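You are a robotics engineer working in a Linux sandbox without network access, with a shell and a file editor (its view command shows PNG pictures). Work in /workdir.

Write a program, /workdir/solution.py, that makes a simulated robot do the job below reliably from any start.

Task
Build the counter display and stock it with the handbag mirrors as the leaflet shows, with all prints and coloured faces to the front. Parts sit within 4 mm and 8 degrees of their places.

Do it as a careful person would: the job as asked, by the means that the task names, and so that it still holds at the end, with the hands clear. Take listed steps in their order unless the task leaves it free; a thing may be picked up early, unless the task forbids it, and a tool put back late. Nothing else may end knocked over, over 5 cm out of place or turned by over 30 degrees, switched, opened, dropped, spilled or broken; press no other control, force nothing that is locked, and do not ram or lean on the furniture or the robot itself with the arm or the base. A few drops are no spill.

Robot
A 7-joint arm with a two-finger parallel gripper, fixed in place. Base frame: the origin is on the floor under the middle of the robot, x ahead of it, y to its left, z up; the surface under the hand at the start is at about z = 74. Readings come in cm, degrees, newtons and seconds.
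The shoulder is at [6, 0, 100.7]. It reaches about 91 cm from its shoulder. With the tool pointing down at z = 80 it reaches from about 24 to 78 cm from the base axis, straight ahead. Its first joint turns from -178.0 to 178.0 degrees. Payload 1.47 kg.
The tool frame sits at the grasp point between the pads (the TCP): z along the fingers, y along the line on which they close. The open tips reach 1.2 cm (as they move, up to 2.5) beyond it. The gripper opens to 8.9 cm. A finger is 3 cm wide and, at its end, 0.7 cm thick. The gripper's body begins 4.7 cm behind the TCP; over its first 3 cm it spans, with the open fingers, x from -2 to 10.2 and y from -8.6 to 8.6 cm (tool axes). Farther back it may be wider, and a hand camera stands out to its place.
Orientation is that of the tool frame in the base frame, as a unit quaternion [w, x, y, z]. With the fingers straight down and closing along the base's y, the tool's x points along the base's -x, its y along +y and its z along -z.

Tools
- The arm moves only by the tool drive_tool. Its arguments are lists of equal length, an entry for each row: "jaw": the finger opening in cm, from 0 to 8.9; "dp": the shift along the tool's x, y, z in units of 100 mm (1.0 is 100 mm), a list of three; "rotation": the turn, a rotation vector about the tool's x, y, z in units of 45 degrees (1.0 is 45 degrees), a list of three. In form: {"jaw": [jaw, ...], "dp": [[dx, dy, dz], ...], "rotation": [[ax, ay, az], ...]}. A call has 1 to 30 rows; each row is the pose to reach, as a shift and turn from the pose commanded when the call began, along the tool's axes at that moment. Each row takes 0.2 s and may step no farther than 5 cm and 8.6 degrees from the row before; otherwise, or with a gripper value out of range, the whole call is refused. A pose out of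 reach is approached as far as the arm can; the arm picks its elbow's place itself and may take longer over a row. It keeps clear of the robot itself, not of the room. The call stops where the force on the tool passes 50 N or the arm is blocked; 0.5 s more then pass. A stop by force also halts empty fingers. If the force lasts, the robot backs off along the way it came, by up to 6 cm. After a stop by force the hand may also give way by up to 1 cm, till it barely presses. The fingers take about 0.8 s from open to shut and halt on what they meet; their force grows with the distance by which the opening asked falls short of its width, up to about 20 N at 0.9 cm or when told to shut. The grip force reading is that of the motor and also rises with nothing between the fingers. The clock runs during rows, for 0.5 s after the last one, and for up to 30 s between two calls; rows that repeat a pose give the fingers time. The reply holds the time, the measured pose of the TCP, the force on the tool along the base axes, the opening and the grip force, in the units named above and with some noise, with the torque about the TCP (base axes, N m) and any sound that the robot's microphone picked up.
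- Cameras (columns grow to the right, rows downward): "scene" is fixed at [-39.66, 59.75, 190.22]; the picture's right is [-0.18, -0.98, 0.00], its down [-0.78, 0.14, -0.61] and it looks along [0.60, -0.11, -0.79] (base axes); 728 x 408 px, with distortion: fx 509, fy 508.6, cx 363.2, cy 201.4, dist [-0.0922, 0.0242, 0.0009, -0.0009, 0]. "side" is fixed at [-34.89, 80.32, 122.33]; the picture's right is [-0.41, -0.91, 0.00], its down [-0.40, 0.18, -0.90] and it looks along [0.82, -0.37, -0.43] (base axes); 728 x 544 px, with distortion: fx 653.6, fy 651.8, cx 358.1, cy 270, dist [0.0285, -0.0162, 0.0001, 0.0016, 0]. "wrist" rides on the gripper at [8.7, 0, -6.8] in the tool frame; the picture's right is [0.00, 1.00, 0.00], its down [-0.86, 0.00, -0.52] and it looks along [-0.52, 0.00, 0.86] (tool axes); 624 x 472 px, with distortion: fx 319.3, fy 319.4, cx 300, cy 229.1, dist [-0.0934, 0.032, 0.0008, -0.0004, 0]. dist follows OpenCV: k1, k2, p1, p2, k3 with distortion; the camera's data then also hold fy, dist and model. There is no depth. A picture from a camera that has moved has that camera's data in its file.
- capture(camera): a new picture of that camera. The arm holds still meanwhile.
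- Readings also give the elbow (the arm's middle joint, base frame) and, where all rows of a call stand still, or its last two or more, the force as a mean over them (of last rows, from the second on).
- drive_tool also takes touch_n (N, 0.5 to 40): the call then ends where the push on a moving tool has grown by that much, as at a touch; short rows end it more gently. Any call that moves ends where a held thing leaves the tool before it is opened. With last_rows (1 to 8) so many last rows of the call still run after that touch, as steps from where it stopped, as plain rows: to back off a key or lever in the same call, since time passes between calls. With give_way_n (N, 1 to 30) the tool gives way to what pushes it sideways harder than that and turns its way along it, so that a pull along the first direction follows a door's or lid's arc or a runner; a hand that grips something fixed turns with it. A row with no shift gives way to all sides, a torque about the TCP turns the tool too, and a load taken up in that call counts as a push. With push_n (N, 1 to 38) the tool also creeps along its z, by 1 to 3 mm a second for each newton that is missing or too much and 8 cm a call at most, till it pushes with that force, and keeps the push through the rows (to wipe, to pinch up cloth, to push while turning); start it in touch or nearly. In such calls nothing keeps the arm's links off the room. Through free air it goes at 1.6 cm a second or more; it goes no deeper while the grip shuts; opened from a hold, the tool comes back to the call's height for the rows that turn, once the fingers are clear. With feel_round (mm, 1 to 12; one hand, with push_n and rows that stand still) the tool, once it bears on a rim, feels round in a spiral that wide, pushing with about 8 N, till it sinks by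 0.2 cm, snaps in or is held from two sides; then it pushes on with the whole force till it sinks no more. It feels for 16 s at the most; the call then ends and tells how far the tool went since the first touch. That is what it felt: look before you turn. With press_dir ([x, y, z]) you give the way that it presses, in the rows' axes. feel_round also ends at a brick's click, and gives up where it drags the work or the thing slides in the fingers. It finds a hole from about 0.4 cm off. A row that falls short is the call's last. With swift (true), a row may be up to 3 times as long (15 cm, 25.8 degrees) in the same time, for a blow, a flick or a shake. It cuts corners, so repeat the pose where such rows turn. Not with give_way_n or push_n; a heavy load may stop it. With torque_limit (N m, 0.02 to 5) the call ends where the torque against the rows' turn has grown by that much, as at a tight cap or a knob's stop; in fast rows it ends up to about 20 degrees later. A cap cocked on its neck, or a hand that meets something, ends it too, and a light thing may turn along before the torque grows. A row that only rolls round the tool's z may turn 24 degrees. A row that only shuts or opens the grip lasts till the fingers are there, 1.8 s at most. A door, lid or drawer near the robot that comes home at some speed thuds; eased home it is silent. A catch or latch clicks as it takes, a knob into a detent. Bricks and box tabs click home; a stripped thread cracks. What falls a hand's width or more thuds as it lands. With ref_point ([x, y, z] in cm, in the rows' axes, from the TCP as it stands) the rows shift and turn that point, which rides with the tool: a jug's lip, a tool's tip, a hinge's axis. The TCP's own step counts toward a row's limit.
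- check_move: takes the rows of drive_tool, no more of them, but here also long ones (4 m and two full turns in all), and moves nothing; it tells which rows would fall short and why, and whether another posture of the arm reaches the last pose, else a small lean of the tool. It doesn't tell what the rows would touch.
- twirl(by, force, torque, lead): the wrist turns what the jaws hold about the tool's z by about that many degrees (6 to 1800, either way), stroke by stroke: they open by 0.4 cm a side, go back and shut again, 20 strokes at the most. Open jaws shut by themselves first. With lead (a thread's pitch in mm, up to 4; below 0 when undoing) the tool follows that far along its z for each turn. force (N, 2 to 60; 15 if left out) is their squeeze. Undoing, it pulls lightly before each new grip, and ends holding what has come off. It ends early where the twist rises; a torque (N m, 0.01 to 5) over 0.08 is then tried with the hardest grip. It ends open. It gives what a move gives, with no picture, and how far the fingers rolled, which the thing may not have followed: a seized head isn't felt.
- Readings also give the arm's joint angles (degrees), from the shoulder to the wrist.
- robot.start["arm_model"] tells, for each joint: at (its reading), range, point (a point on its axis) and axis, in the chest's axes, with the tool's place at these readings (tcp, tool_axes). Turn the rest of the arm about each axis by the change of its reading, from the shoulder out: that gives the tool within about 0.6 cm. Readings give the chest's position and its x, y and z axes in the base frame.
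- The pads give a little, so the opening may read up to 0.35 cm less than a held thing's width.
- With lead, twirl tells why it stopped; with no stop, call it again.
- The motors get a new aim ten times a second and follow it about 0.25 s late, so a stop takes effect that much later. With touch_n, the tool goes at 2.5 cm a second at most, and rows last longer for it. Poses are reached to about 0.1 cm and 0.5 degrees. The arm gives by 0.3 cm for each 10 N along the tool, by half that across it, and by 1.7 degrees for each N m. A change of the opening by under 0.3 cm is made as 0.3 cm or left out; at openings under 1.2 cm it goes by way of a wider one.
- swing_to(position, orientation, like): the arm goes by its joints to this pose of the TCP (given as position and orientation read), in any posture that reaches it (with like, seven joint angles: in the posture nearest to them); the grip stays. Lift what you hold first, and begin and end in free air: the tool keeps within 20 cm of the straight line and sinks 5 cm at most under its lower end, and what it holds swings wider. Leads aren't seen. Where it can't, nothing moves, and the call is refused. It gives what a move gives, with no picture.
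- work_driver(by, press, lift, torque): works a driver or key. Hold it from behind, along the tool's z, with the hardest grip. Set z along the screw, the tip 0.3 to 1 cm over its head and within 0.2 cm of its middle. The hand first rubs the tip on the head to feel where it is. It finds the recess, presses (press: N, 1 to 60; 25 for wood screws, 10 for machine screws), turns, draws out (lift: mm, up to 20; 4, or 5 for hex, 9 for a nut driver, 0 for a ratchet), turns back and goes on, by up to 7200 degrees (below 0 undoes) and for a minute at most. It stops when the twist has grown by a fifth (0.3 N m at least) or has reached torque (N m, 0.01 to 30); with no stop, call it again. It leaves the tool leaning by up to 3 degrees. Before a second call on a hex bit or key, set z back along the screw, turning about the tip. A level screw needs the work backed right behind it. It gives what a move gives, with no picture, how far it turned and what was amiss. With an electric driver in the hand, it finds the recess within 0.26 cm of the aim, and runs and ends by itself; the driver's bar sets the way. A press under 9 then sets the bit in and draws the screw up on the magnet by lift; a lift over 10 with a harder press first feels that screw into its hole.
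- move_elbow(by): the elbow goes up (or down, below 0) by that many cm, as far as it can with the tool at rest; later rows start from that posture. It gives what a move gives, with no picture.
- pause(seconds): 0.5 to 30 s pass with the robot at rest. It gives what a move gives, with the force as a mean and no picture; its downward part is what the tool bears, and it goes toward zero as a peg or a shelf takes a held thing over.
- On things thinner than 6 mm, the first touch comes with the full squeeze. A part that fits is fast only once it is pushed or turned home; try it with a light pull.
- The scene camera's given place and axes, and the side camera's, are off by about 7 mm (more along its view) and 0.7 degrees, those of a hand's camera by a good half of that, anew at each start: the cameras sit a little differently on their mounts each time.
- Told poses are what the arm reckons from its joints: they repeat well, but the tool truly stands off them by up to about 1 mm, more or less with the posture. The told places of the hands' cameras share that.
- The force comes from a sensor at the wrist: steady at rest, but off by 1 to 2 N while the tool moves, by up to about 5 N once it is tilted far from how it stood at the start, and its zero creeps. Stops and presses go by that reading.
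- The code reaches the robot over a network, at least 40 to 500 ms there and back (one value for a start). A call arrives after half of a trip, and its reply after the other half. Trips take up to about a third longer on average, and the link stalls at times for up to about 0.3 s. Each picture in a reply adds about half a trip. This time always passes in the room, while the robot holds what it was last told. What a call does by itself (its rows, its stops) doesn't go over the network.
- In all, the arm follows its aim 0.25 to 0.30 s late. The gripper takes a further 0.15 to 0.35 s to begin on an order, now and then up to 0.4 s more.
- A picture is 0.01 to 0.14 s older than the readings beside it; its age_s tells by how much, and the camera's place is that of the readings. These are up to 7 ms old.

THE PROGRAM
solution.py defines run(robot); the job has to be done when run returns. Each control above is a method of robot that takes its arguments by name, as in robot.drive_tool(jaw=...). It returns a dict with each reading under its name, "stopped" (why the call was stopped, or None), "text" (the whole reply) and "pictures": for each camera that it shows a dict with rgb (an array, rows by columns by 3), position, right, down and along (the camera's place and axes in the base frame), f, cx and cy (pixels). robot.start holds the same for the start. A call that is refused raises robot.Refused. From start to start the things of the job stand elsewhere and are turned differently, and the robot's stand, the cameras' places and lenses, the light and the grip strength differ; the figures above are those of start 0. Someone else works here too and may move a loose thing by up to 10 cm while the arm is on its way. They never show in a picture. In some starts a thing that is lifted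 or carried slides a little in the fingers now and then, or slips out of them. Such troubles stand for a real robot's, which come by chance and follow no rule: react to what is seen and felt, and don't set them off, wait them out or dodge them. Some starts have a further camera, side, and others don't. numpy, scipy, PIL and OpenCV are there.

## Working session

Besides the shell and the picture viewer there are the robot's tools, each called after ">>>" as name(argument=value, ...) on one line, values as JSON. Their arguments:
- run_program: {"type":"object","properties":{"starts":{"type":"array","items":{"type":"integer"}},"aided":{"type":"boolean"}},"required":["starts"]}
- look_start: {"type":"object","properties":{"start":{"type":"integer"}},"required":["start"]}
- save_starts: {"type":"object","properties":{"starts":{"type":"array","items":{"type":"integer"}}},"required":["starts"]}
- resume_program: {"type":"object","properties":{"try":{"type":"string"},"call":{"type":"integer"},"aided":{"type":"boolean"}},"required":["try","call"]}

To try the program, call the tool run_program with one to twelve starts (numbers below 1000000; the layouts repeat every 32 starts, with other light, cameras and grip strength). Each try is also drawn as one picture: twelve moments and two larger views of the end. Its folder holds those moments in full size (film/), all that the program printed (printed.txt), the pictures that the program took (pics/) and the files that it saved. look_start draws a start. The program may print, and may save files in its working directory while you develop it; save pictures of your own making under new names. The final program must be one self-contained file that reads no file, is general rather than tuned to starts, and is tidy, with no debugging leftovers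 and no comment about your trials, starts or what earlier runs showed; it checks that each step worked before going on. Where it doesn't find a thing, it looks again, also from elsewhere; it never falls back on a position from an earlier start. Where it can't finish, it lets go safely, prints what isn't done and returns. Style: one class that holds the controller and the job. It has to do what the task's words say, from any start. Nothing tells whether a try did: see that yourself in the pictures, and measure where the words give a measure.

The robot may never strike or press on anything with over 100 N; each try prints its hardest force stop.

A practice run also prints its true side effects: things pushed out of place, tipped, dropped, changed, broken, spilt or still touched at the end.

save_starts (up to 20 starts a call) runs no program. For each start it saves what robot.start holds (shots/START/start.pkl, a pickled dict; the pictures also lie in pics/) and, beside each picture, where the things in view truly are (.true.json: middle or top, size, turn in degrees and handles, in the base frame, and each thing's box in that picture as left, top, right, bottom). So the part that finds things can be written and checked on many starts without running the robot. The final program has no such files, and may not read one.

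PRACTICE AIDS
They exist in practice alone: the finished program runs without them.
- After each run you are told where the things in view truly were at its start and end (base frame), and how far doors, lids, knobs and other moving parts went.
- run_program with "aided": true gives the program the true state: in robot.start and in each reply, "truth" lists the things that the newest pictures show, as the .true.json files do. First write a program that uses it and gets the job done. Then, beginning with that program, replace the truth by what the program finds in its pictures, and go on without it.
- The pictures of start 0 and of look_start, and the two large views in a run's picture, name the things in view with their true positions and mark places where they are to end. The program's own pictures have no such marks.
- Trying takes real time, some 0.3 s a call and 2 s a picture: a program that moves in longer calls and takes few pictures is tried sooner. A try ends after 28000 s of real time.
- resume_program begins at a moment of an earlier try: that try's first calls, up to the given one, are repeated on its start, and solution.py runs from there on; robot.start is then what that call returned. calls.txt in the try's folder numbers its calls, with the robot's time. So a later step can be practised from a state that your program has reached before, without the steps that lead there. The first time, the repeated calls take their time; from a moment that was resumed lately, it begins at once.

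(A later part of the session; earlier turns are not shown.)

View /workdir/tmp/m0.png

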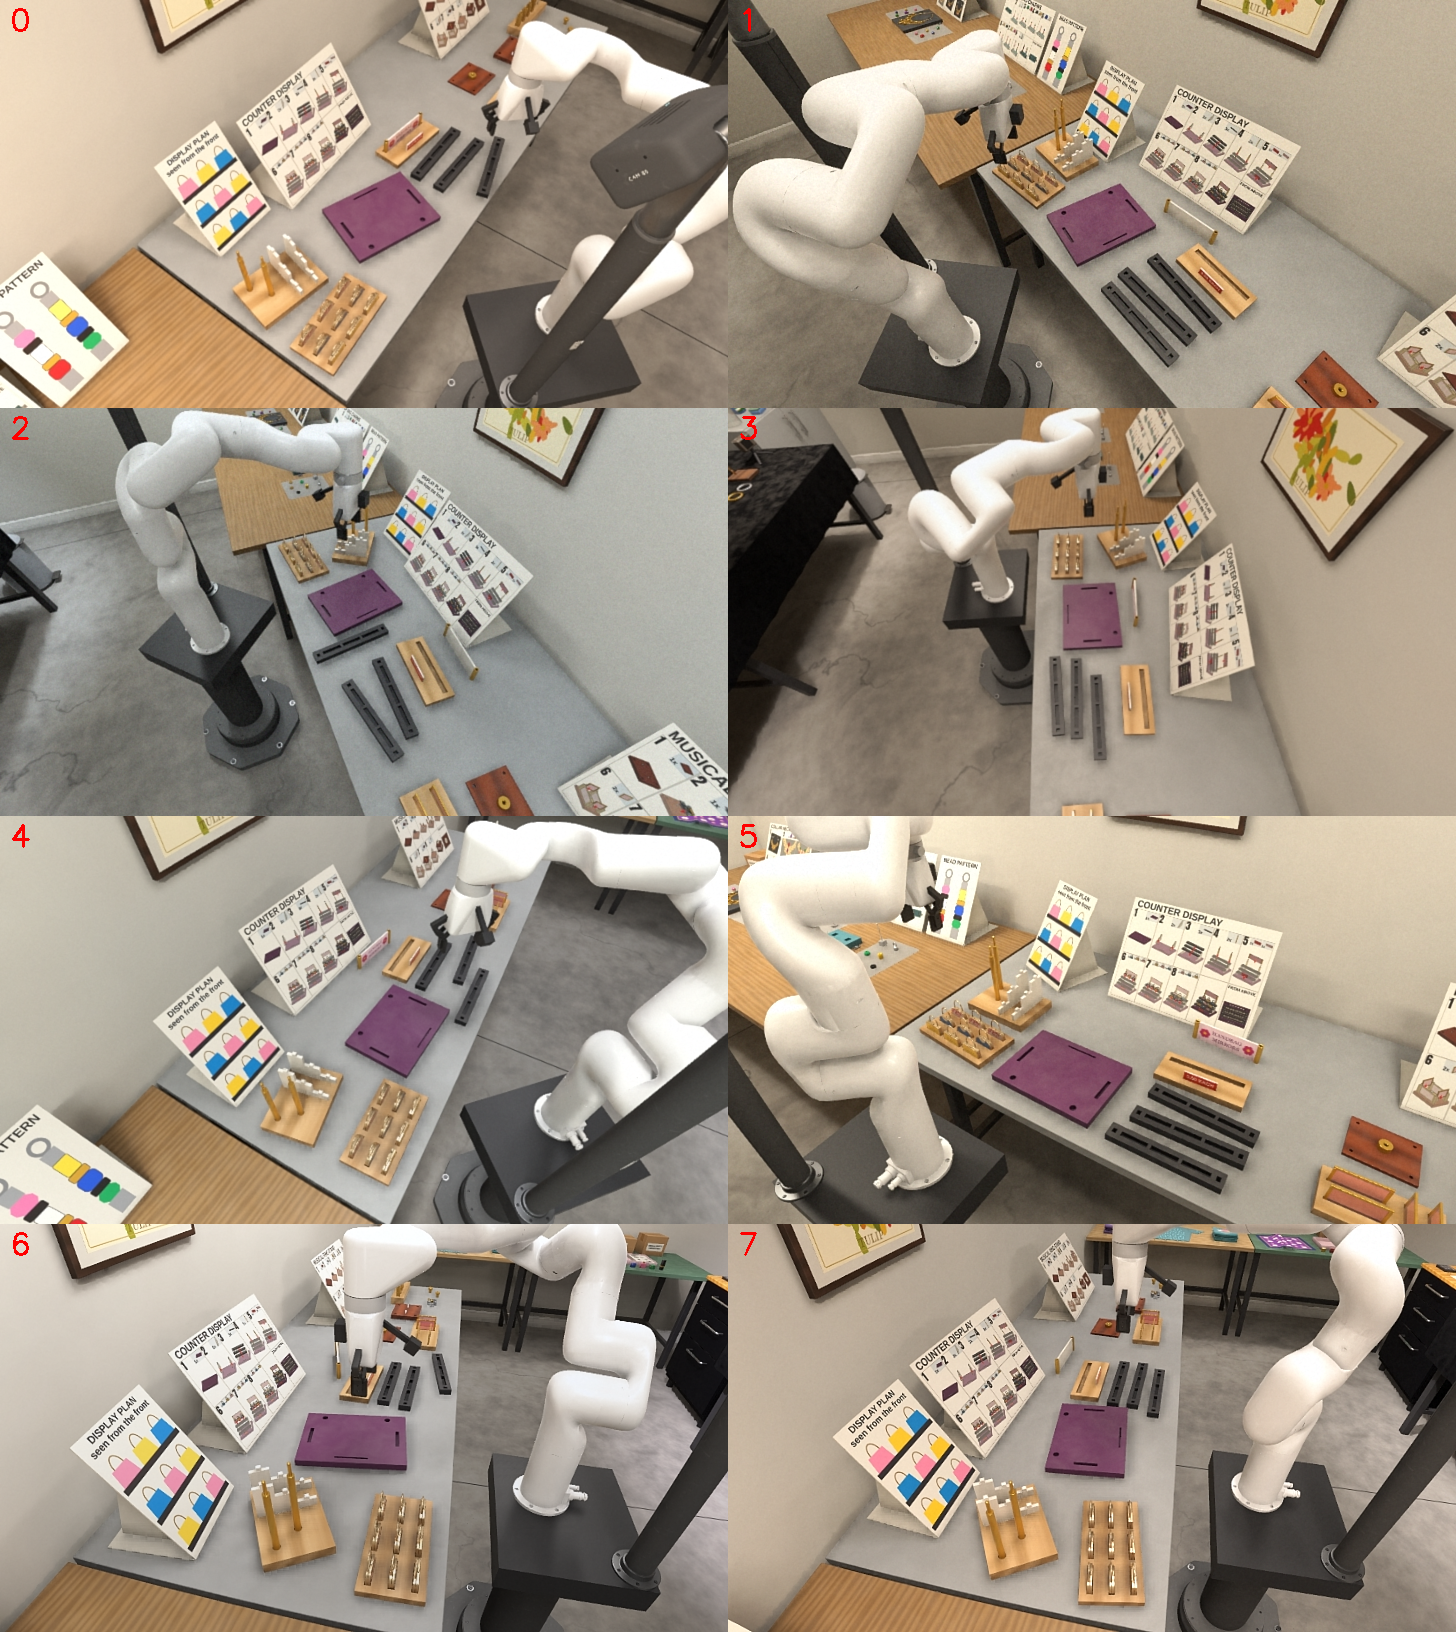

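View /workdir/tmp/m1.png

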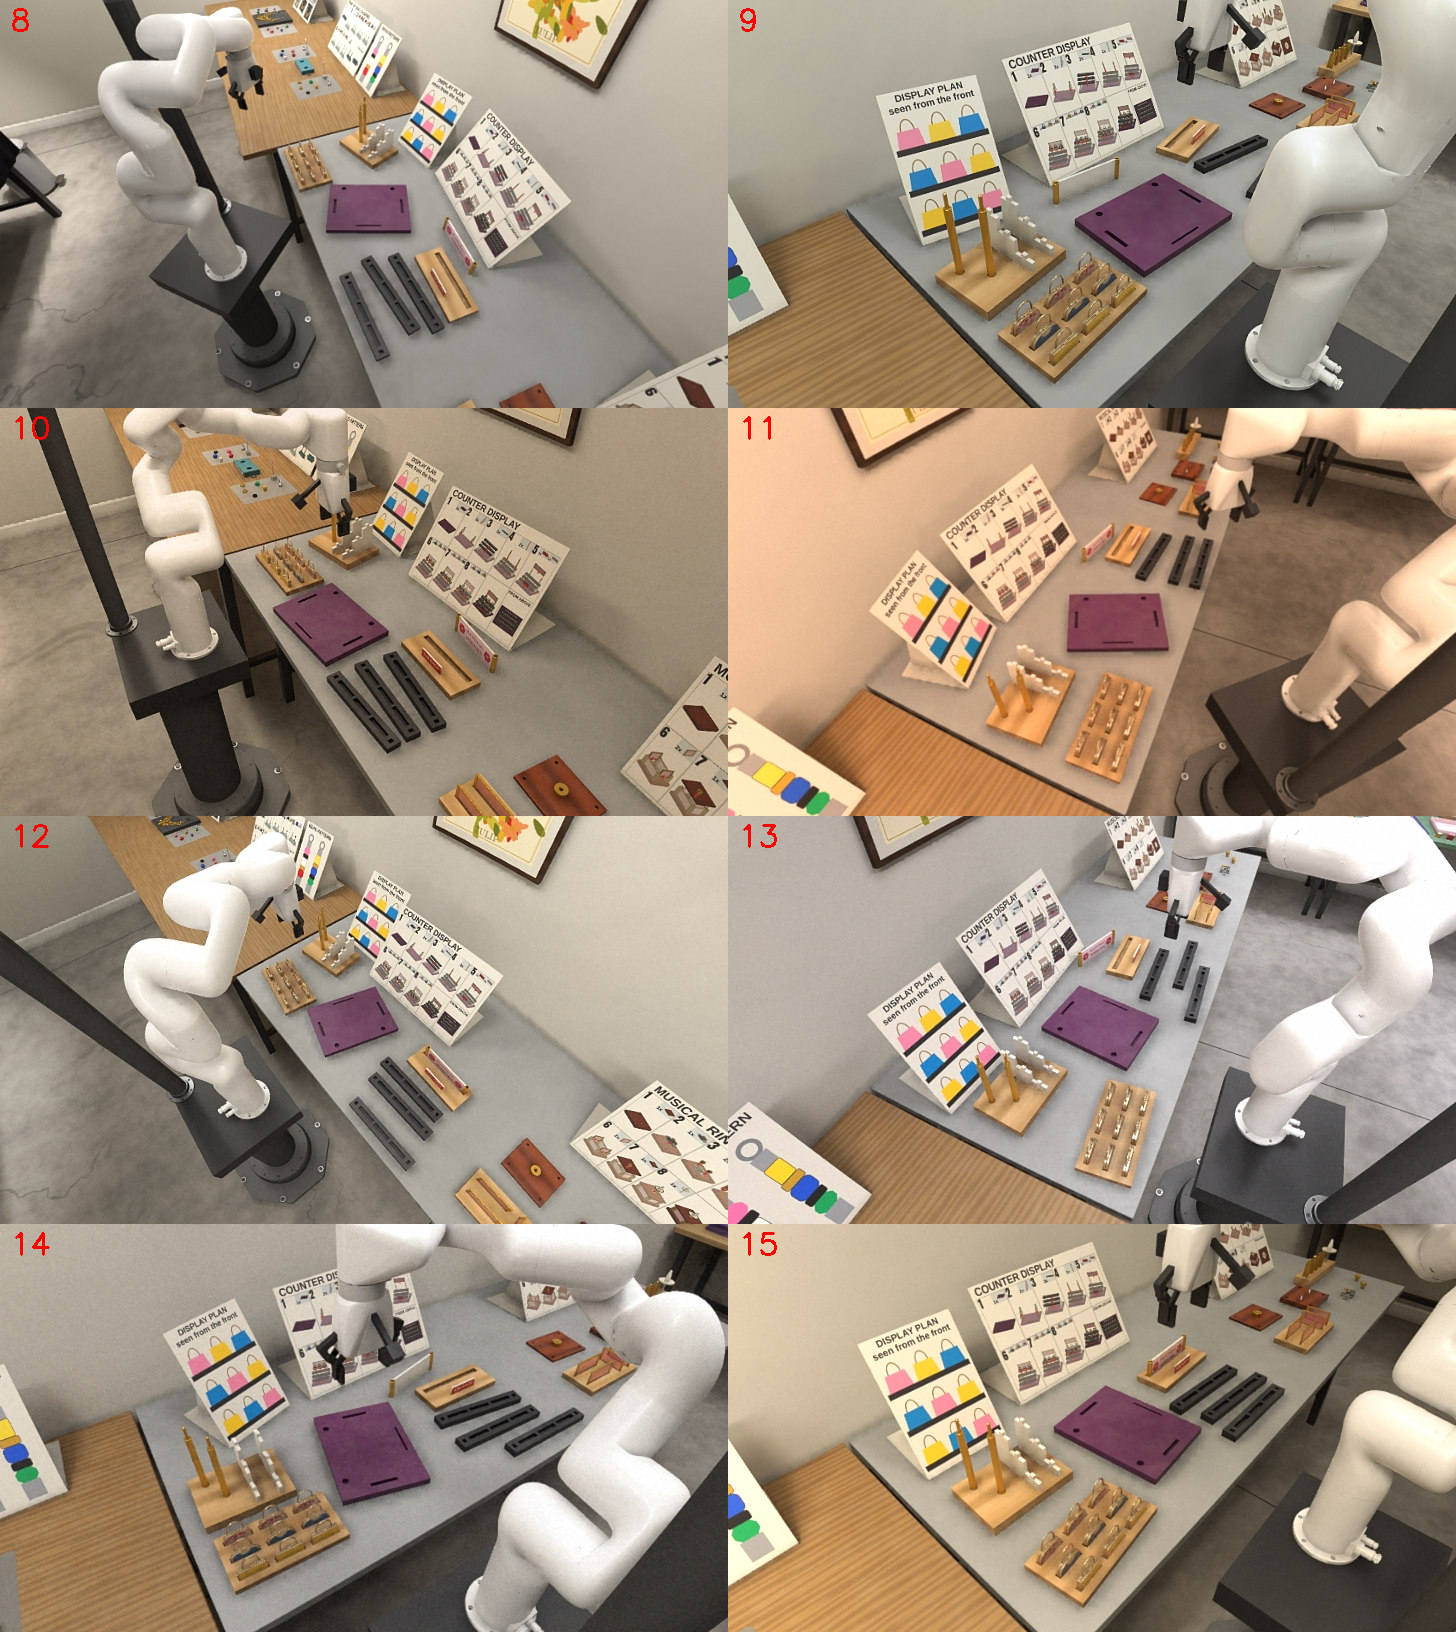

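View /workdir/tmp/m2.png

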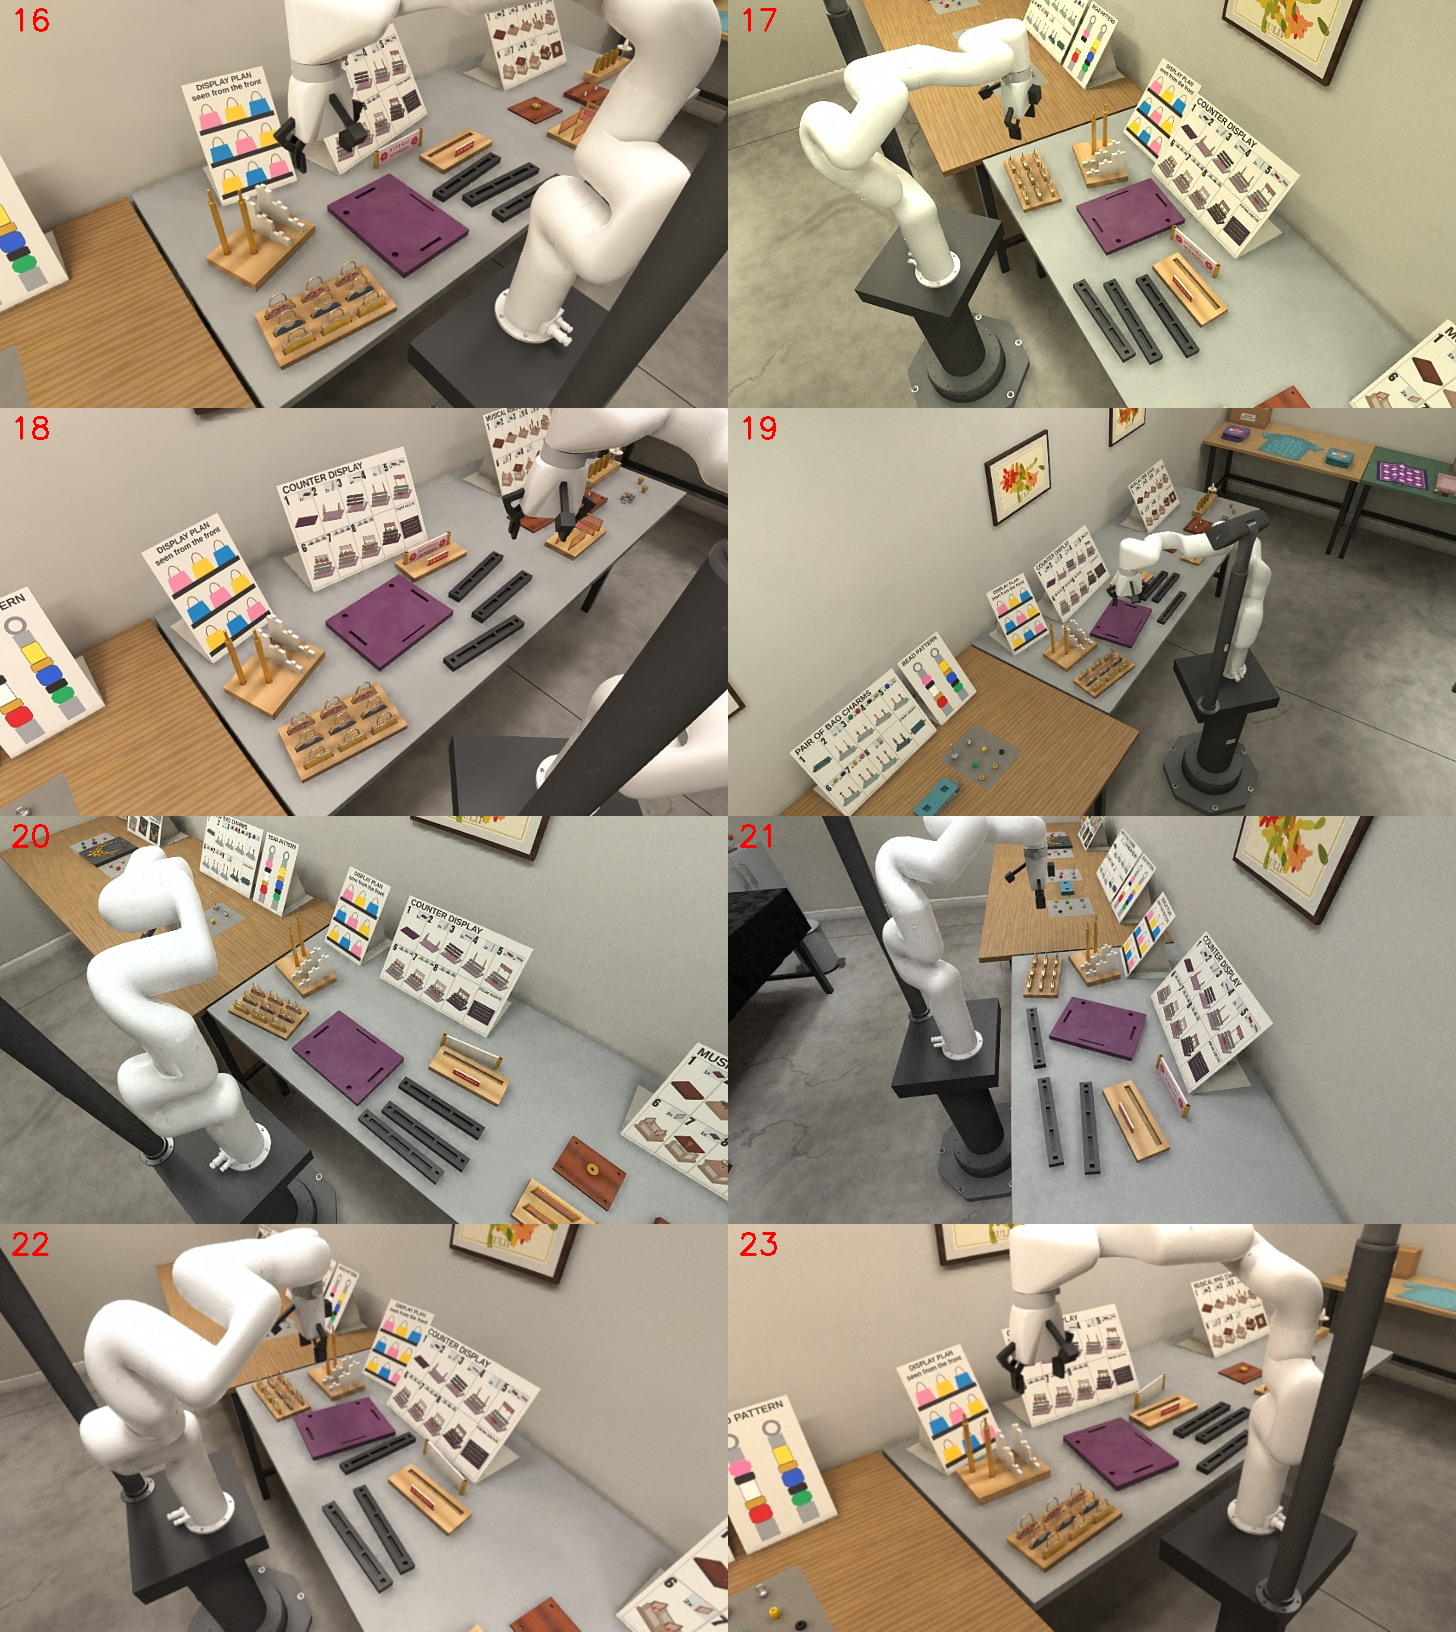

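View /workdir/tmp/m3.png

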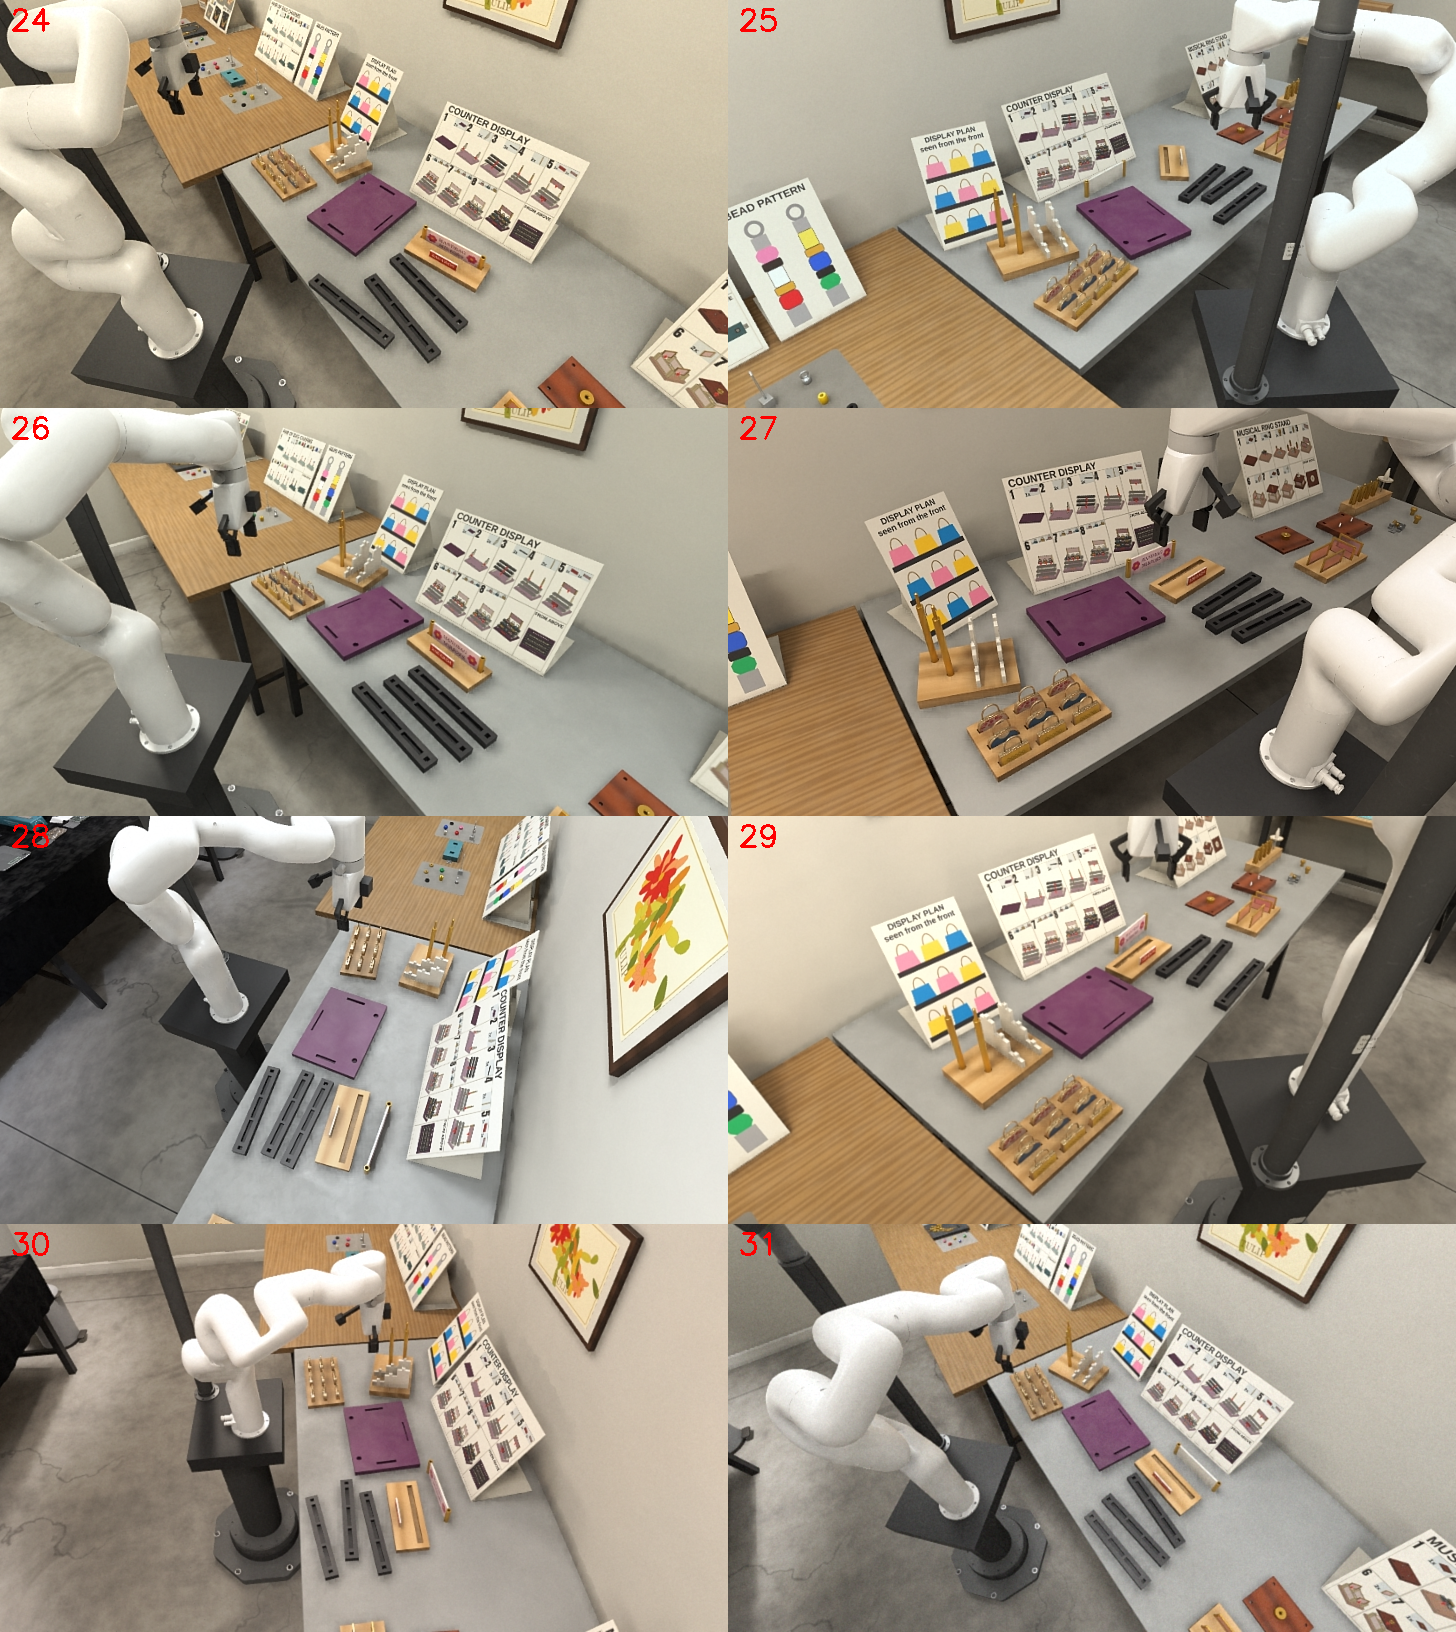

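```bash
cd /workdir; cat > tmp/tab.py <<'E'
import json,glob,numpy as np
def truth(s):
    T={}
    for f in glob.glob(f'shots/{s}/pics/*.true.json'):
        for t in json.load(open(f))['things']:
            T[(t['name'],tuple(t['centre']))]=t
    return list(T.values())
if __name__=='__main__':
  names=set()
  for s in range(32):
    T=truth(s)
    o=f'{s:2d} '
    for n in ['display base','stepped side','sign post','slotted step','header sign','price ticket']:
        o+=n.split()[-1][:4]+':'
        for t in T:
            names.add((t['name'],tuple(t['size'])))
            if t['name']==n:
                c=t['centre']; o+=f"({np.hypot(c[0],c[1]):.0f}@{np.degrees(np.arctan2(c[1],c[0])):.0f},{t['yaw']:.0f})" if n!='sign post' else f"({np.hypot(c[0],c[1]):.0f})"
        o+=' '
    M=[t for t in T if t['name']=='handbag mirror']
    o+=f"mir {len(M)} r {min(np.hypot(*t['centre'][:2]) for t in M):.0f}-{max(np.hypot(*t['centre'][:2]) for t in M):.0f} @{np.mean([np.degrees(np.arctan2(t['centre'][1],t['centre'][0])) for t in M]):.0f} yaw {set(t['yaw'] for t in M)}" if M else ''
    o+=' z0 %s'%[t['foot_top_z'] for t in T if t['name']=='display base']
    print(o)
  print(names)
E
python3 tmp/tab.py
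```

```text
 0 base:(59@41,113) side:(72@68,-57)(69@64,-57) post:(74)(80) step:(57@1,149)(61@10,-47)(67@14,-45) sign:(78@19,-51) tick:(73@18,-51) mir 6 r 53-64 @79 yaw {-42.0} z0 [[74.0, 76.1]]
 1 base:(55@47,36) side:(71@70,-46)(69@66,-46) post:(73)(79) step:(51@11,-46)(57@15,-44)(65@18,-50) sign:(77@33,141) tick:(72@18,-48) mir 6 r 53-64 @82 yaw {-37.0} z0 [[74.0, 76.1]]
 2 base:(54@37,54) side:(66@62,-78)(63@59,-78) post:(70)(75) step:(64@-4,-35)(52@18,50)(67@3,-48) sign:(85@17,131) tick:(72@11,-49) mir 6 r 44-55 @76 yaw {-39.0} z0 [[74.0, 76.1]]
 3 base:(44@-20,-91) side:(59@16,-72)(60@11,-72) post:(58)(63) step:(52@-56,92)(56@-52,-92)(65@-51,88) sign:(59@-11,-96) tick:(69@-42,-94) mir 6 r 33-44 @29 yaw {-93.0} z0 [[74.0, 76.1]]
 4 base:(53@34,-49) side:(67@63,-35)(66@59,-35) post:(67)(72) step:(50@3,-44)(66@-3,-40)(67@8,-45) sign:(82@19,-53) tick:(72@12,-45) mir 6 r 42-53 @74 yaw {-43.0} z0 [[74.0, 76.1]]
 5 base:(42@-15,89) side:(58@16,-92)(57@11,-92) post:(59)(65) step:(52@-52,-90)(58@-48,-89)(63@-43,-94) sign:(82@-30,-95) tick:(67@-37,-90) mir 6 r 40-52 @30 yaw {-95.0} z0 [[74.0, 76.1]]
 6 base:(53@-10,-171) side:(62@17,-59)(64@13,-59) post:(60)(64) step:(60@-58,100)(57@-44,-91)(63@-41,-91) sign:(83@-37,107) tick:(66@-36,-92) mir 6 r 38-49 @34 yaw {-88.0} z0 [[74.0, 76.1]]
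 7 base:(51@-12,-84) side:(64@19,-58)(66@14,-58) post:(62)(67) step:(50@-47,-91)(56@-45,-92)(60@-40,-91) sign:(84@-37,86) tick:(66@-36,-90) mir 6 r 41-52 @35 yaw {-80.0} z0 [[74.0, 76.1]]
 8 base:(52@43,21) side:(70@66,-27)(70@62,-27) post:(70)(75) step:(50@1,-44)(55@9,-39)(62@11,-44) sign:(76@24,-51) tick:(68@13,-48) mir 6 r 44-55 @83 yaw {-45.0} z0 [[74.0, 76.1]]
 9 base:(44@-15,-94) side:(56@19,-83)(55@14,-83) post:(56)(62) step:(51@-60,-88)(58@-54,-80)(66@-46,-99) sign:(61@-9,82) tick:(72@-40,-79) mir 6 r 36-47 @31 yaw {-85.0} z0 [[74.0, 76.1]]
10 base:(42@-15,-83) side:(65@17,-77)(65@13,-77) post:(65)(70) step:(53@-52,-86)(57@-46,-92)(63@-42,-96) sign:(78@-29,-97) tick:(67@-35,-91) mir 6 r 42-53 @29 yaw {-88.0} z0 [[74.0, 76.1]]
11 base:(57@38,-110) side:(69@63,-41)(68@59,-41) post:(70)(75) step:(59@-2,-43)(63@3,-43)(68@9,-48) sign:(83@19,-56) tick:(76@11,-45) mir 6 r 47-58 @73 yaw {-43.0} z0 [[74.0, 76.1]]
12 base:(49@2,163) side:(69@26,-82)(68@22,-82) post:(70)(76) step:(45@-47,-89)(51@-37,-89)(55@-32,-90) sign:(67@-29,-93) tick:(63@-31,-93) mir 6 r 47-58 @40 yaw {-98.0} z0 [[74.0, 76.1]]
13 base:(54@-12,-6) side:(63@14,-94)(62@9,-94) post:(64)(70) step:(48@-50,94)(62@-52,-86)(61@-41,-86) sign:(79@-31,-106) tick:(70@-39,-86) mir 6 r 36-46 @29 yaw {-84.0} z0 [[74.0, 76.1]]
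14 base:(51@-1,-15) side:(62@26,-93)(59@21,-93) post:(64)(69) step:(53@-52,89)(51@-40,-93)(58@-35,-98) sign:(71@-21,105) tick:(65@-32,-90) mir 6 r 44-56 @37 yaw {-92.0} z0 [[74.0, 76.1]]
15 base:(52@3,5) side:(65@26,-91)(63@22,-91) post:(67)(73) step:(41@-35,89)(47@-33,-93)(53@-26,-93) sign:(67@-23,-87) tick:(62@-25,-87) mir 6 r 44-55 @42 yaw {-83.0} z0 [[74.0, 76.1]]
16 base:(41@3,0) side:(61@27,-71)(61@23,-71) post:(62)(67) step:(39@-49,-94)(44@-40,-96)(48@-30,-86) sign:(63@-15,-88) tick:(58@-32,-89) mir 6 r 40-51 @47 yaw {-98.0} z0 [[74.0, 76.1]]
17 base:(63@32,-137) side:(65@53,-59)(64@49,-59) post:(67)(72) step:(55@-3,137)(62@-1,-48)(70@3,-47) sign:(78@18,-36) tick:(74@9,-43) mir 6 r 40-51 @69 yaw {-52.0} z0 [[74.0, 76.1]]
18 base:(60@37,-43) side:(68@63,-26)(68@59,-26) post:(67)(72) step:(43@16,-52)(59@4,-42)(68@9,-38) sign:(79@18,-50) tick:(75@17,-50) mir 6 r 44-55 @74 yaw {-57.0} z0 [[74.0, 76.1]]
19 base:(57@41,-37) side:(70@63,-54)(68@59,-54) post:(72)(78) step:(49@14,135)(64@8,-45)(68@13,-45) sign:(80@24,145) tick:(71@18,-47) mir 6 r 52-63 @77 yaw {-58.0} z0 [[74.0, 76.1]]
20 base:(43@-1,88) side:(67@29,-102)(64@25,-102) post:(70)(76) step:(43@-43,-91)(50@-41,-89)(56@-34,-87) sign:(73@-23,101) tick:(67@-29,-84) mir 6 r 45-56 @42 yaw {-78.0} z0 [[74.0, 76.1]]
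21 base:(50@1,-29) side:(63@31,-76)(61@26,-76) post:(63)(69) step:(29@-0,93)(43@-44,-87)(53@-39,-95) sign:(70@-22,-83) tick:(61@-34,-78) mir 6 r 43-54 @45 yaw {-100.0} z0 [[74.0, 76.1]]
22 base:(52@13,-6) side:(69@30,-87)(67@26,-87) post:(71)(77) step:(42@-38,-87)(48@-31,-95)(54@-4,-177) sign:(68@-16,87) tick:(59@-24,-82) mir 6 r 51-62 @47 yaw {-86.0} z0 [[74.0, 76.1]]
23 base:(46@7,-10) side:(67@29,-97)(64@26,-97) post:(69)(75) step:(31@-34,93)(45@-40,-90)(48@-33,-89) sign:(67@-22,102) tick:(53@-23,-94) mir 6 r 45-56 @50 yaw {-87.0} z0 [[74.0, 76.1]]
24 base:(62@46,55) side:(75@64,-49)(73@60,-49) post:(77)(82) step:(47@15,-34)(58@12,-48)(66@17,-46) sign:(77@25,-30) tick:(73@23,-30) mir 6 r 57-68 @79 yaw {-45.0} z0 [[74.0, 76.1]]
25 base:(56@37,30) side:(67@61,-65)(64@57,-65) post:(70)(75) step:(52@1,-46)(62@2,-46)(64@8,-40) sign:(76@32,135) tick:(78@10,-7) mir 6 r 46-56 @73 yaw {-39.0} z0 [[74.0, 76.1]]
26 base:(60@45,-137) side:(76@61,-29)(76@58,-29) post:(75)(80) step:(54@9,-46)(61@11,-46)(67@13,-47) sign:(74@26,-45) tick:(70@24,-45) mir 6 r 51-62 @77 yaw {-41.0} z0 [[74.0, 76.1]]
27 base:(59@6,87) side:(68@33,-110)(64@30,-110) post:(72)(78) step:(43@-41,-93)(47@-33,-91)(54@-30,-85) sign:(71@-16,-87) tick:(60@-23,-82) mir 6 r 48-59 @44 yaw {-89.0} z0 [[74.0, 76.1]]
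28 base:(44@5,-92) side:(72@30,-93)(69@26,-93) post:(74)(80) step:(42@-40,-84)(47@-31,-90)(53@-28,-92) sign:(69@-20,90) tick:(58@-24,-84) mir 6 r 52-63 @48 yaw {-81.0} z0 [[74.0, 76.1]]
29 base:(59@52,-49) side:(70@72,-47)(68@68,-47) post:(72)(78) step:(43@5,-45)(54@10,-42)(60@15,-47) sign:(75@24,-41) tick:(62@26,-45) mir 6 r 53-64 @90 yaw {-49.0} z0 [[74.0, 76.1]]
30 base:(49@-13,92) side:(57@15,-105)(55@11,-105) post:(59)(65) step:(52@-59,-81)(53@-49,-92)(61@-47,-85) sign:(70@-29,-85) tick:(63@-40,-91) mir 6 r 32-43 @34 yaw {-88.0} z0 [[74.0, 76.1]]
31 base:(57@38,131) side:(67@62,-24)(68@57,-24) post:(66)(71) step:(56@-4,-40)(60@2,-39)(66@8,-48) sign:(81@18,138) tick:(69@15,-43) mir 6 r 46-57 @74 yaw {-51.0} z0 [[74.0, 76.1]]
{('handbag mirror', (5.8, 1.0, 6.1)), ('header sign', (18.4, 1.4, 5.5)), ('price ticket', (8.0, 0.4, 3.2)), ('stepped side', (0.8, 12.6, 10.1)), ('slotted step', (25.0, 3.6, 1.8)), ('display base', (27.0, 20.0, 2.1)), ('sign post', (1.4, 1.4, 19.3))}
```

```bash
cd /workdir; cat > tmp/mont2.py <<'E'
import pickle, cv2, numpy as np, json, glob,sys
ims=[]
for s in [3,5,9,14,16,27]:
    d=pickle.load(open(f'shots/{s}/start.pkl','rb'))
    im=d['pictures']['side']['rgb'][:,:,::-1].copy()
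    cv2.putText(im,str(s),(10,30),0,1,(0,0,255),2)
    ims.append(im)
cv2.imwrite(f'tmp/m0.png',np.vstack([np.hstack(ims[i:i+2]) for i in range(0,6,2)]))
for s in range(32):
    d=pickle.load(open(f'shots/{s}/start.pkl','rb'))
    w=d['pictures']['wrist']
    print(s,d['orientation'],d['joint angles'],w['f'],w['fy'],w['cx'],w['cy'],w['dist'], np.round(w['position']-np.array(d['position']),2), d['chest position'])
E
python3 tmp/mont2.py
```

```text
0 [0.0, -0.001, 1.0, 0.0] [87.3, -39.2, -58.3, 119.4, -32.7, 84.8, -140.9] 319.3 319.4 300.0 229.1 [-0.0934  0.032   0.0008 -0.0004  0.    ] [-8.66 -0.05  6.86] [0.0, 0.01, 100.7]
1 [0.0, -0.001, 1.0, -0.001] [77.9, -15.1, 1.0, 121.9, 0.3, 73.3, -101.3] 319.3 319.4 300.0 229.1 [-0.0934  0.032   0.0008 -0.0004  0.    ] [-8.69  0.    6.83] [-0.01, 0.0, 100.69]
2 [0.0, 0.0, 1.0, 0.0] [43.7, 2.1, 1.6, 102.7, -0.1, 75.2, -134.7] 319.3 319.4 300.0 229.1 [-0.0934  0.032   0.0008 -0.0004  0.    ] [-8.65 -0.04  6.87] [-0.0, 0.01, 100.7]
3 [0.001, 0.0, 1.0, 0.0] [83.4, -43.8, -50.4, 118.9, -32.3, 92.1, -139.0] 319.3 319.4 300.0 229.1 [-0.0934  0.032   0.0008 -0.0004  0.    ] [-8.72  0.    6.8 ] [-0.0, 0.01, 100.7]
4 [0.0, 0.0, 1.0, 0.0] [88.3, -25.4, -55.8, 118.8, -21.4, 77.1, -139.7] 319.3 319.4 300.0 229.1 [-0.0934  0.032   0.0008 -0.0004  0.    ] [-8.63 -0.06  6.83] [0.01, 0.01, 100.71]
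5 [0.0, 0.0, 1.0, 0.0] [41.5, -12.7, -3.2, 113.3, -0.7, 79.4, -141.5] 319.3 319.4 300.0 229.1 [-0.0934  0.032   0.0008 -0.0004  0.    ] [-8.7  -0.02  6.77] [0.0, -0.01, 100.71]
6 [0.0, 0.0, 1.0, 0.0] [83.0, -40.5, -65.4, 122.8, -36.9, 79.4, -148.1] 319.3 319.4 300.0 229.1 [-0.0934  0.032   0.0008 -0.0004  0.    ] [-8.62  0.    6.85] [0.0, 0.01, 100.71]
7 [0.001, -0.001, 1.0, 0.0] [-44.2, -14.3, 16.1, 113.3, 4.0, 80.4, 150.7] 319.3 319.4 300.0 229.1 [-0.0934  0.032   0.0008 -0.0004  0.    ] [-8.68 -0.04  6.83] [-0.01, 0.02, 100.7]
8 [0.0, -0.001, 1.0, 0.0] [107.0, -0.7, 0.3, 110.3, 0.0, 70.4, -72.8] 319.3 319.4 300.0 229.1 [-0.0934  0.032   0.0008 -0.0004  0.    ] [-8.66 -0.05  6.87] [0.0, 0.01, 100.71]
9 [0.001, 0.0, 1.0, 0.0] [-39.2, -13.7, 8.4, 116.3, 2.1, 77.2, 148.4] 319.3 319.4 300.0 229.1 [-0.0934  0.032   0.0008 -0.0004  0.    ] [-8.7  -0.06  6.85] [0.01, -0.03, 100.7]
10 [0.001, -0.001, 1.0, 0.0] [-95.5, -51.2, 62.9, 120.2, 43.9, 89.5, 134.7] 319.3 319.4 300.0 229.1 [-0.0934  0.032   0.0008 -0.0004  0.    ] [-8.62 -0.09  6.84] [0.01, 0.01, 100.69]
11 [0.0, 0.0, 1.0, 0.0] [88.7, -36.6, -62.8, 120.3, -32.6, 80.3, -142.5] 319.3 319.4 300.0 229.1 [-0.0934  0.032   0.0008 -0.0004  0.    ] [-8.63  0.    6.84] [-0.0, 0.0, 100.71]
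12 [0.0, -0.001, 1.0, 0.0] [33.2, 1.1, 2.6, 105.9, -0.1, 73.0, -144.3] 319.3 319.4 300.0 229.1 [-0.0934  0.032   0.0008 -0.0004  0.    ] [-8.7  -0.02  6.85] [0.02, 0.01, 100.71]
13 [0.0, -0.001, 1.0, 0.0] [-39.9, -12.9, 3.5, 116.9, 0.8, 76.0, 143.3] 319.3 319.4 300.0 229.1 [-0.0934  0.032   0.0008 -0.0004  0.    ] [-8.71 -0.02  6.84] [-0.01, 0.01, 100.71]
14 [-0.001, 0.002, 1.0, -0.002] [89.2, -44.3, -61.1, 117.7, -37.8, 88.2, -141.4] 319.3 319.4 300.0 229.1 [-0.0934  0.032   0.0008 -0.0004  0.    ] [-8.61  0.08  6.87] [0.01, -0.02, 100.7]
15 [-0.001, -0.001, 1.0, -0.001] [79.9, -46.5, -48.0, 118.2, -32.8, 96.0, -141.3] 319.3 319.4 300.0 229.1 [-0.0934  0.032   0.0008 -0.0004  0.    ] [-8.69  0.02  6.84] [-0.01, 0.0, 100.71]
16 [0.001, -0.002, 1.0, 0.001] [65.1, -15.5, -31.3, 122.3, -8.4, 71.2, -142.7] 319.3 319.4 300.0 229.1 [-0.0934  0.032   0.0008 -0.0004  0.    ] [-8.63 -0.03  6.86] [0.02, 0.01, 100.71]
17 [0.001, -0.001, 1.0, 0.0] [58.4, -26.2, 0.3, 124.6, 0.1, 81.5, -121.4] 319.3 319.4 300.0 229.1 [-0.0934  0.032   0.0008 -0.0004  0.    ] [-8.71 -0.04  6.83] [-0.01, 0.02, 100.69]
18 [0.001, 0.0, 1.0, 0.0] [85.2, -42.5, -50.4, 118.4, -31.4, 91.5, -137.4] 319.3 319.4 300.0 229.1 [-0.0934  0.032   0.0008 -0.0004  0.    ] [-8.69 -0.02  6.86] [0.0, -0.01, 100.69]
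19 [0.0, 0.001, 1.0, 0.001] [62.0, -3.3, 0.5, 112.2, 0.1, 71.1, -117.5] 319.3 319.4 300.0 229.1 [-0.0934  0.032   0.0008 -0.0004  0.    ] [-8.65 -0.03  6.84] [0.02, 0.01, 100.71]
20 [0.0, 0.0, 1.0, 0.0] [61.9, 3.9, 1.1, 105.0, -0.1, 71.1, -117.0] 319.3 319.4 300.0 229.1 [-0.0934  0.032   0.0008 -0.0004  0.    ] [-8.68  0.05  6.87] [-0.01, 0.0, 100.71]
21 [0.0, -0.001, 1.0, 0.0] [50.5, -1.4, 1.6, 107.6, 0.1, 73.8, -128.0] 319.3 319.4 300.0 229.1 [-0.0934  0.032   0.0008 -0.0004  0.    ] [-8.63 -0.06  6.86] [0.01, -0.01, 100.71]
22 [0.001, -0.002, 1.0, -0.001] [92.0, -35.9, -56.2, 120.1, -29.6, 82.9, -134.6] 319.3 319.4 300.0 229.1 [-0.0934  0.032   0.0008 -0.0004  0.    ] [-8.7   0.01  6.81] [0.0, -0.0, 100.7]
23 [-0.001, 0.001, 1.0, 0.002] [48.6, 1.7, 0.0, 92.9, 0.2, 85.3, -131.3] 319.3 319.4 300.0 229.1 [-0.0934  0.032   0.0008 -0.0004  0.    ] [-8.65 -0.07  6.84] [0.0, -0.01, 100.71]
24 [0.0, 0.0, 1.0, 0.0] [98.1, -4.8, 1.4, 101.6, 0.1, 83.2, -80.6] 319.3 319.4 300.0 229.1 [-0.0934  0.032   0.0008 -0.0004  0.    ] [-8.6  -0.04  6.84] [0.01, -0.01, 100.7]
25 [0.0, 0.0, 1.0, 0.0] [69.4, -37.3, -35.9, 125.6, -20.9, 86.4, -139.2] 319.3 319.4 300.0 229.1 [-0.0934  0.032   0.0008 -0.0004  0.    ] [-8.65 -0.06  6.84] [-0.02, -0.0, 100.7]
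26 [0.0, 0.0, 1.0, 0.0] [75.3, -25.8, 0.5, 132.3, 0.2, 73.5, -104.4] 319.3 319.4 300.0 229.1 [-0.0934  0.032   0.0008 -0.0004  0.    ] [-8.69 -0.02  6.83] [0.0, -0.0, 100.71]
27 [0.0, 0.001, 1.0, 0.0] [72.1, -49.7, -46.0, 127.8, -33.3, 91.3, -142.4] 319.3 319.4 300.0 229.1 [-0.0934  0.032   0.0008 -0.0004  0.    ] [-8.71  0.02  6.83] [0.01, 0.03, 100.7]
28 [0.0, 0.0, 1.0, 0.0] [53.8, -14.4, -20.2, 115.3, -5.0, 78.4, -144.8] 319.3 319.4 300.0 229.1 [-0.0934  0.032   0.0008 -0.0004  0.    ] [-8.69 -0.03  6.85] [-0.02, 0.01, 100.68]
29 [0.0, -0.001, 1.0, 0.0] [40.0, 1.8, 2.1, 97.1, -0.1, 81.1, -138.0] 319.3 319.4 300.0 229.1 [-0.0934  0.032   0.0008 -0.0004  0.    ] [-8.68 -0.08  6.84] [-0.01, -0.0, 100.7]
30 [0.0, 0.0, 1.0, 0.0] [91.4, -37.0, -65.9, 122.4, -34.3, 77.3, -140.8] 319.3 319.4 300.0 229.1 [-0.0934  0.032   0.0008 -0.0004  0.    ] [-8.64 -0.01  6.8 ] [0.01, 0.0, 100.71]
31 [0.0, 0.0, 1.0, 0.0] [67.9, -21.4, 2.3, 126.4, 0.8, 74.9, -110.2] 319.3 319.4 300.0 229.1 [-0.0934  0.032   0.0008 -0.0004  0.    ] [-8.67 -0.06  6.85] [0.01, -0.0, 100.7]
```

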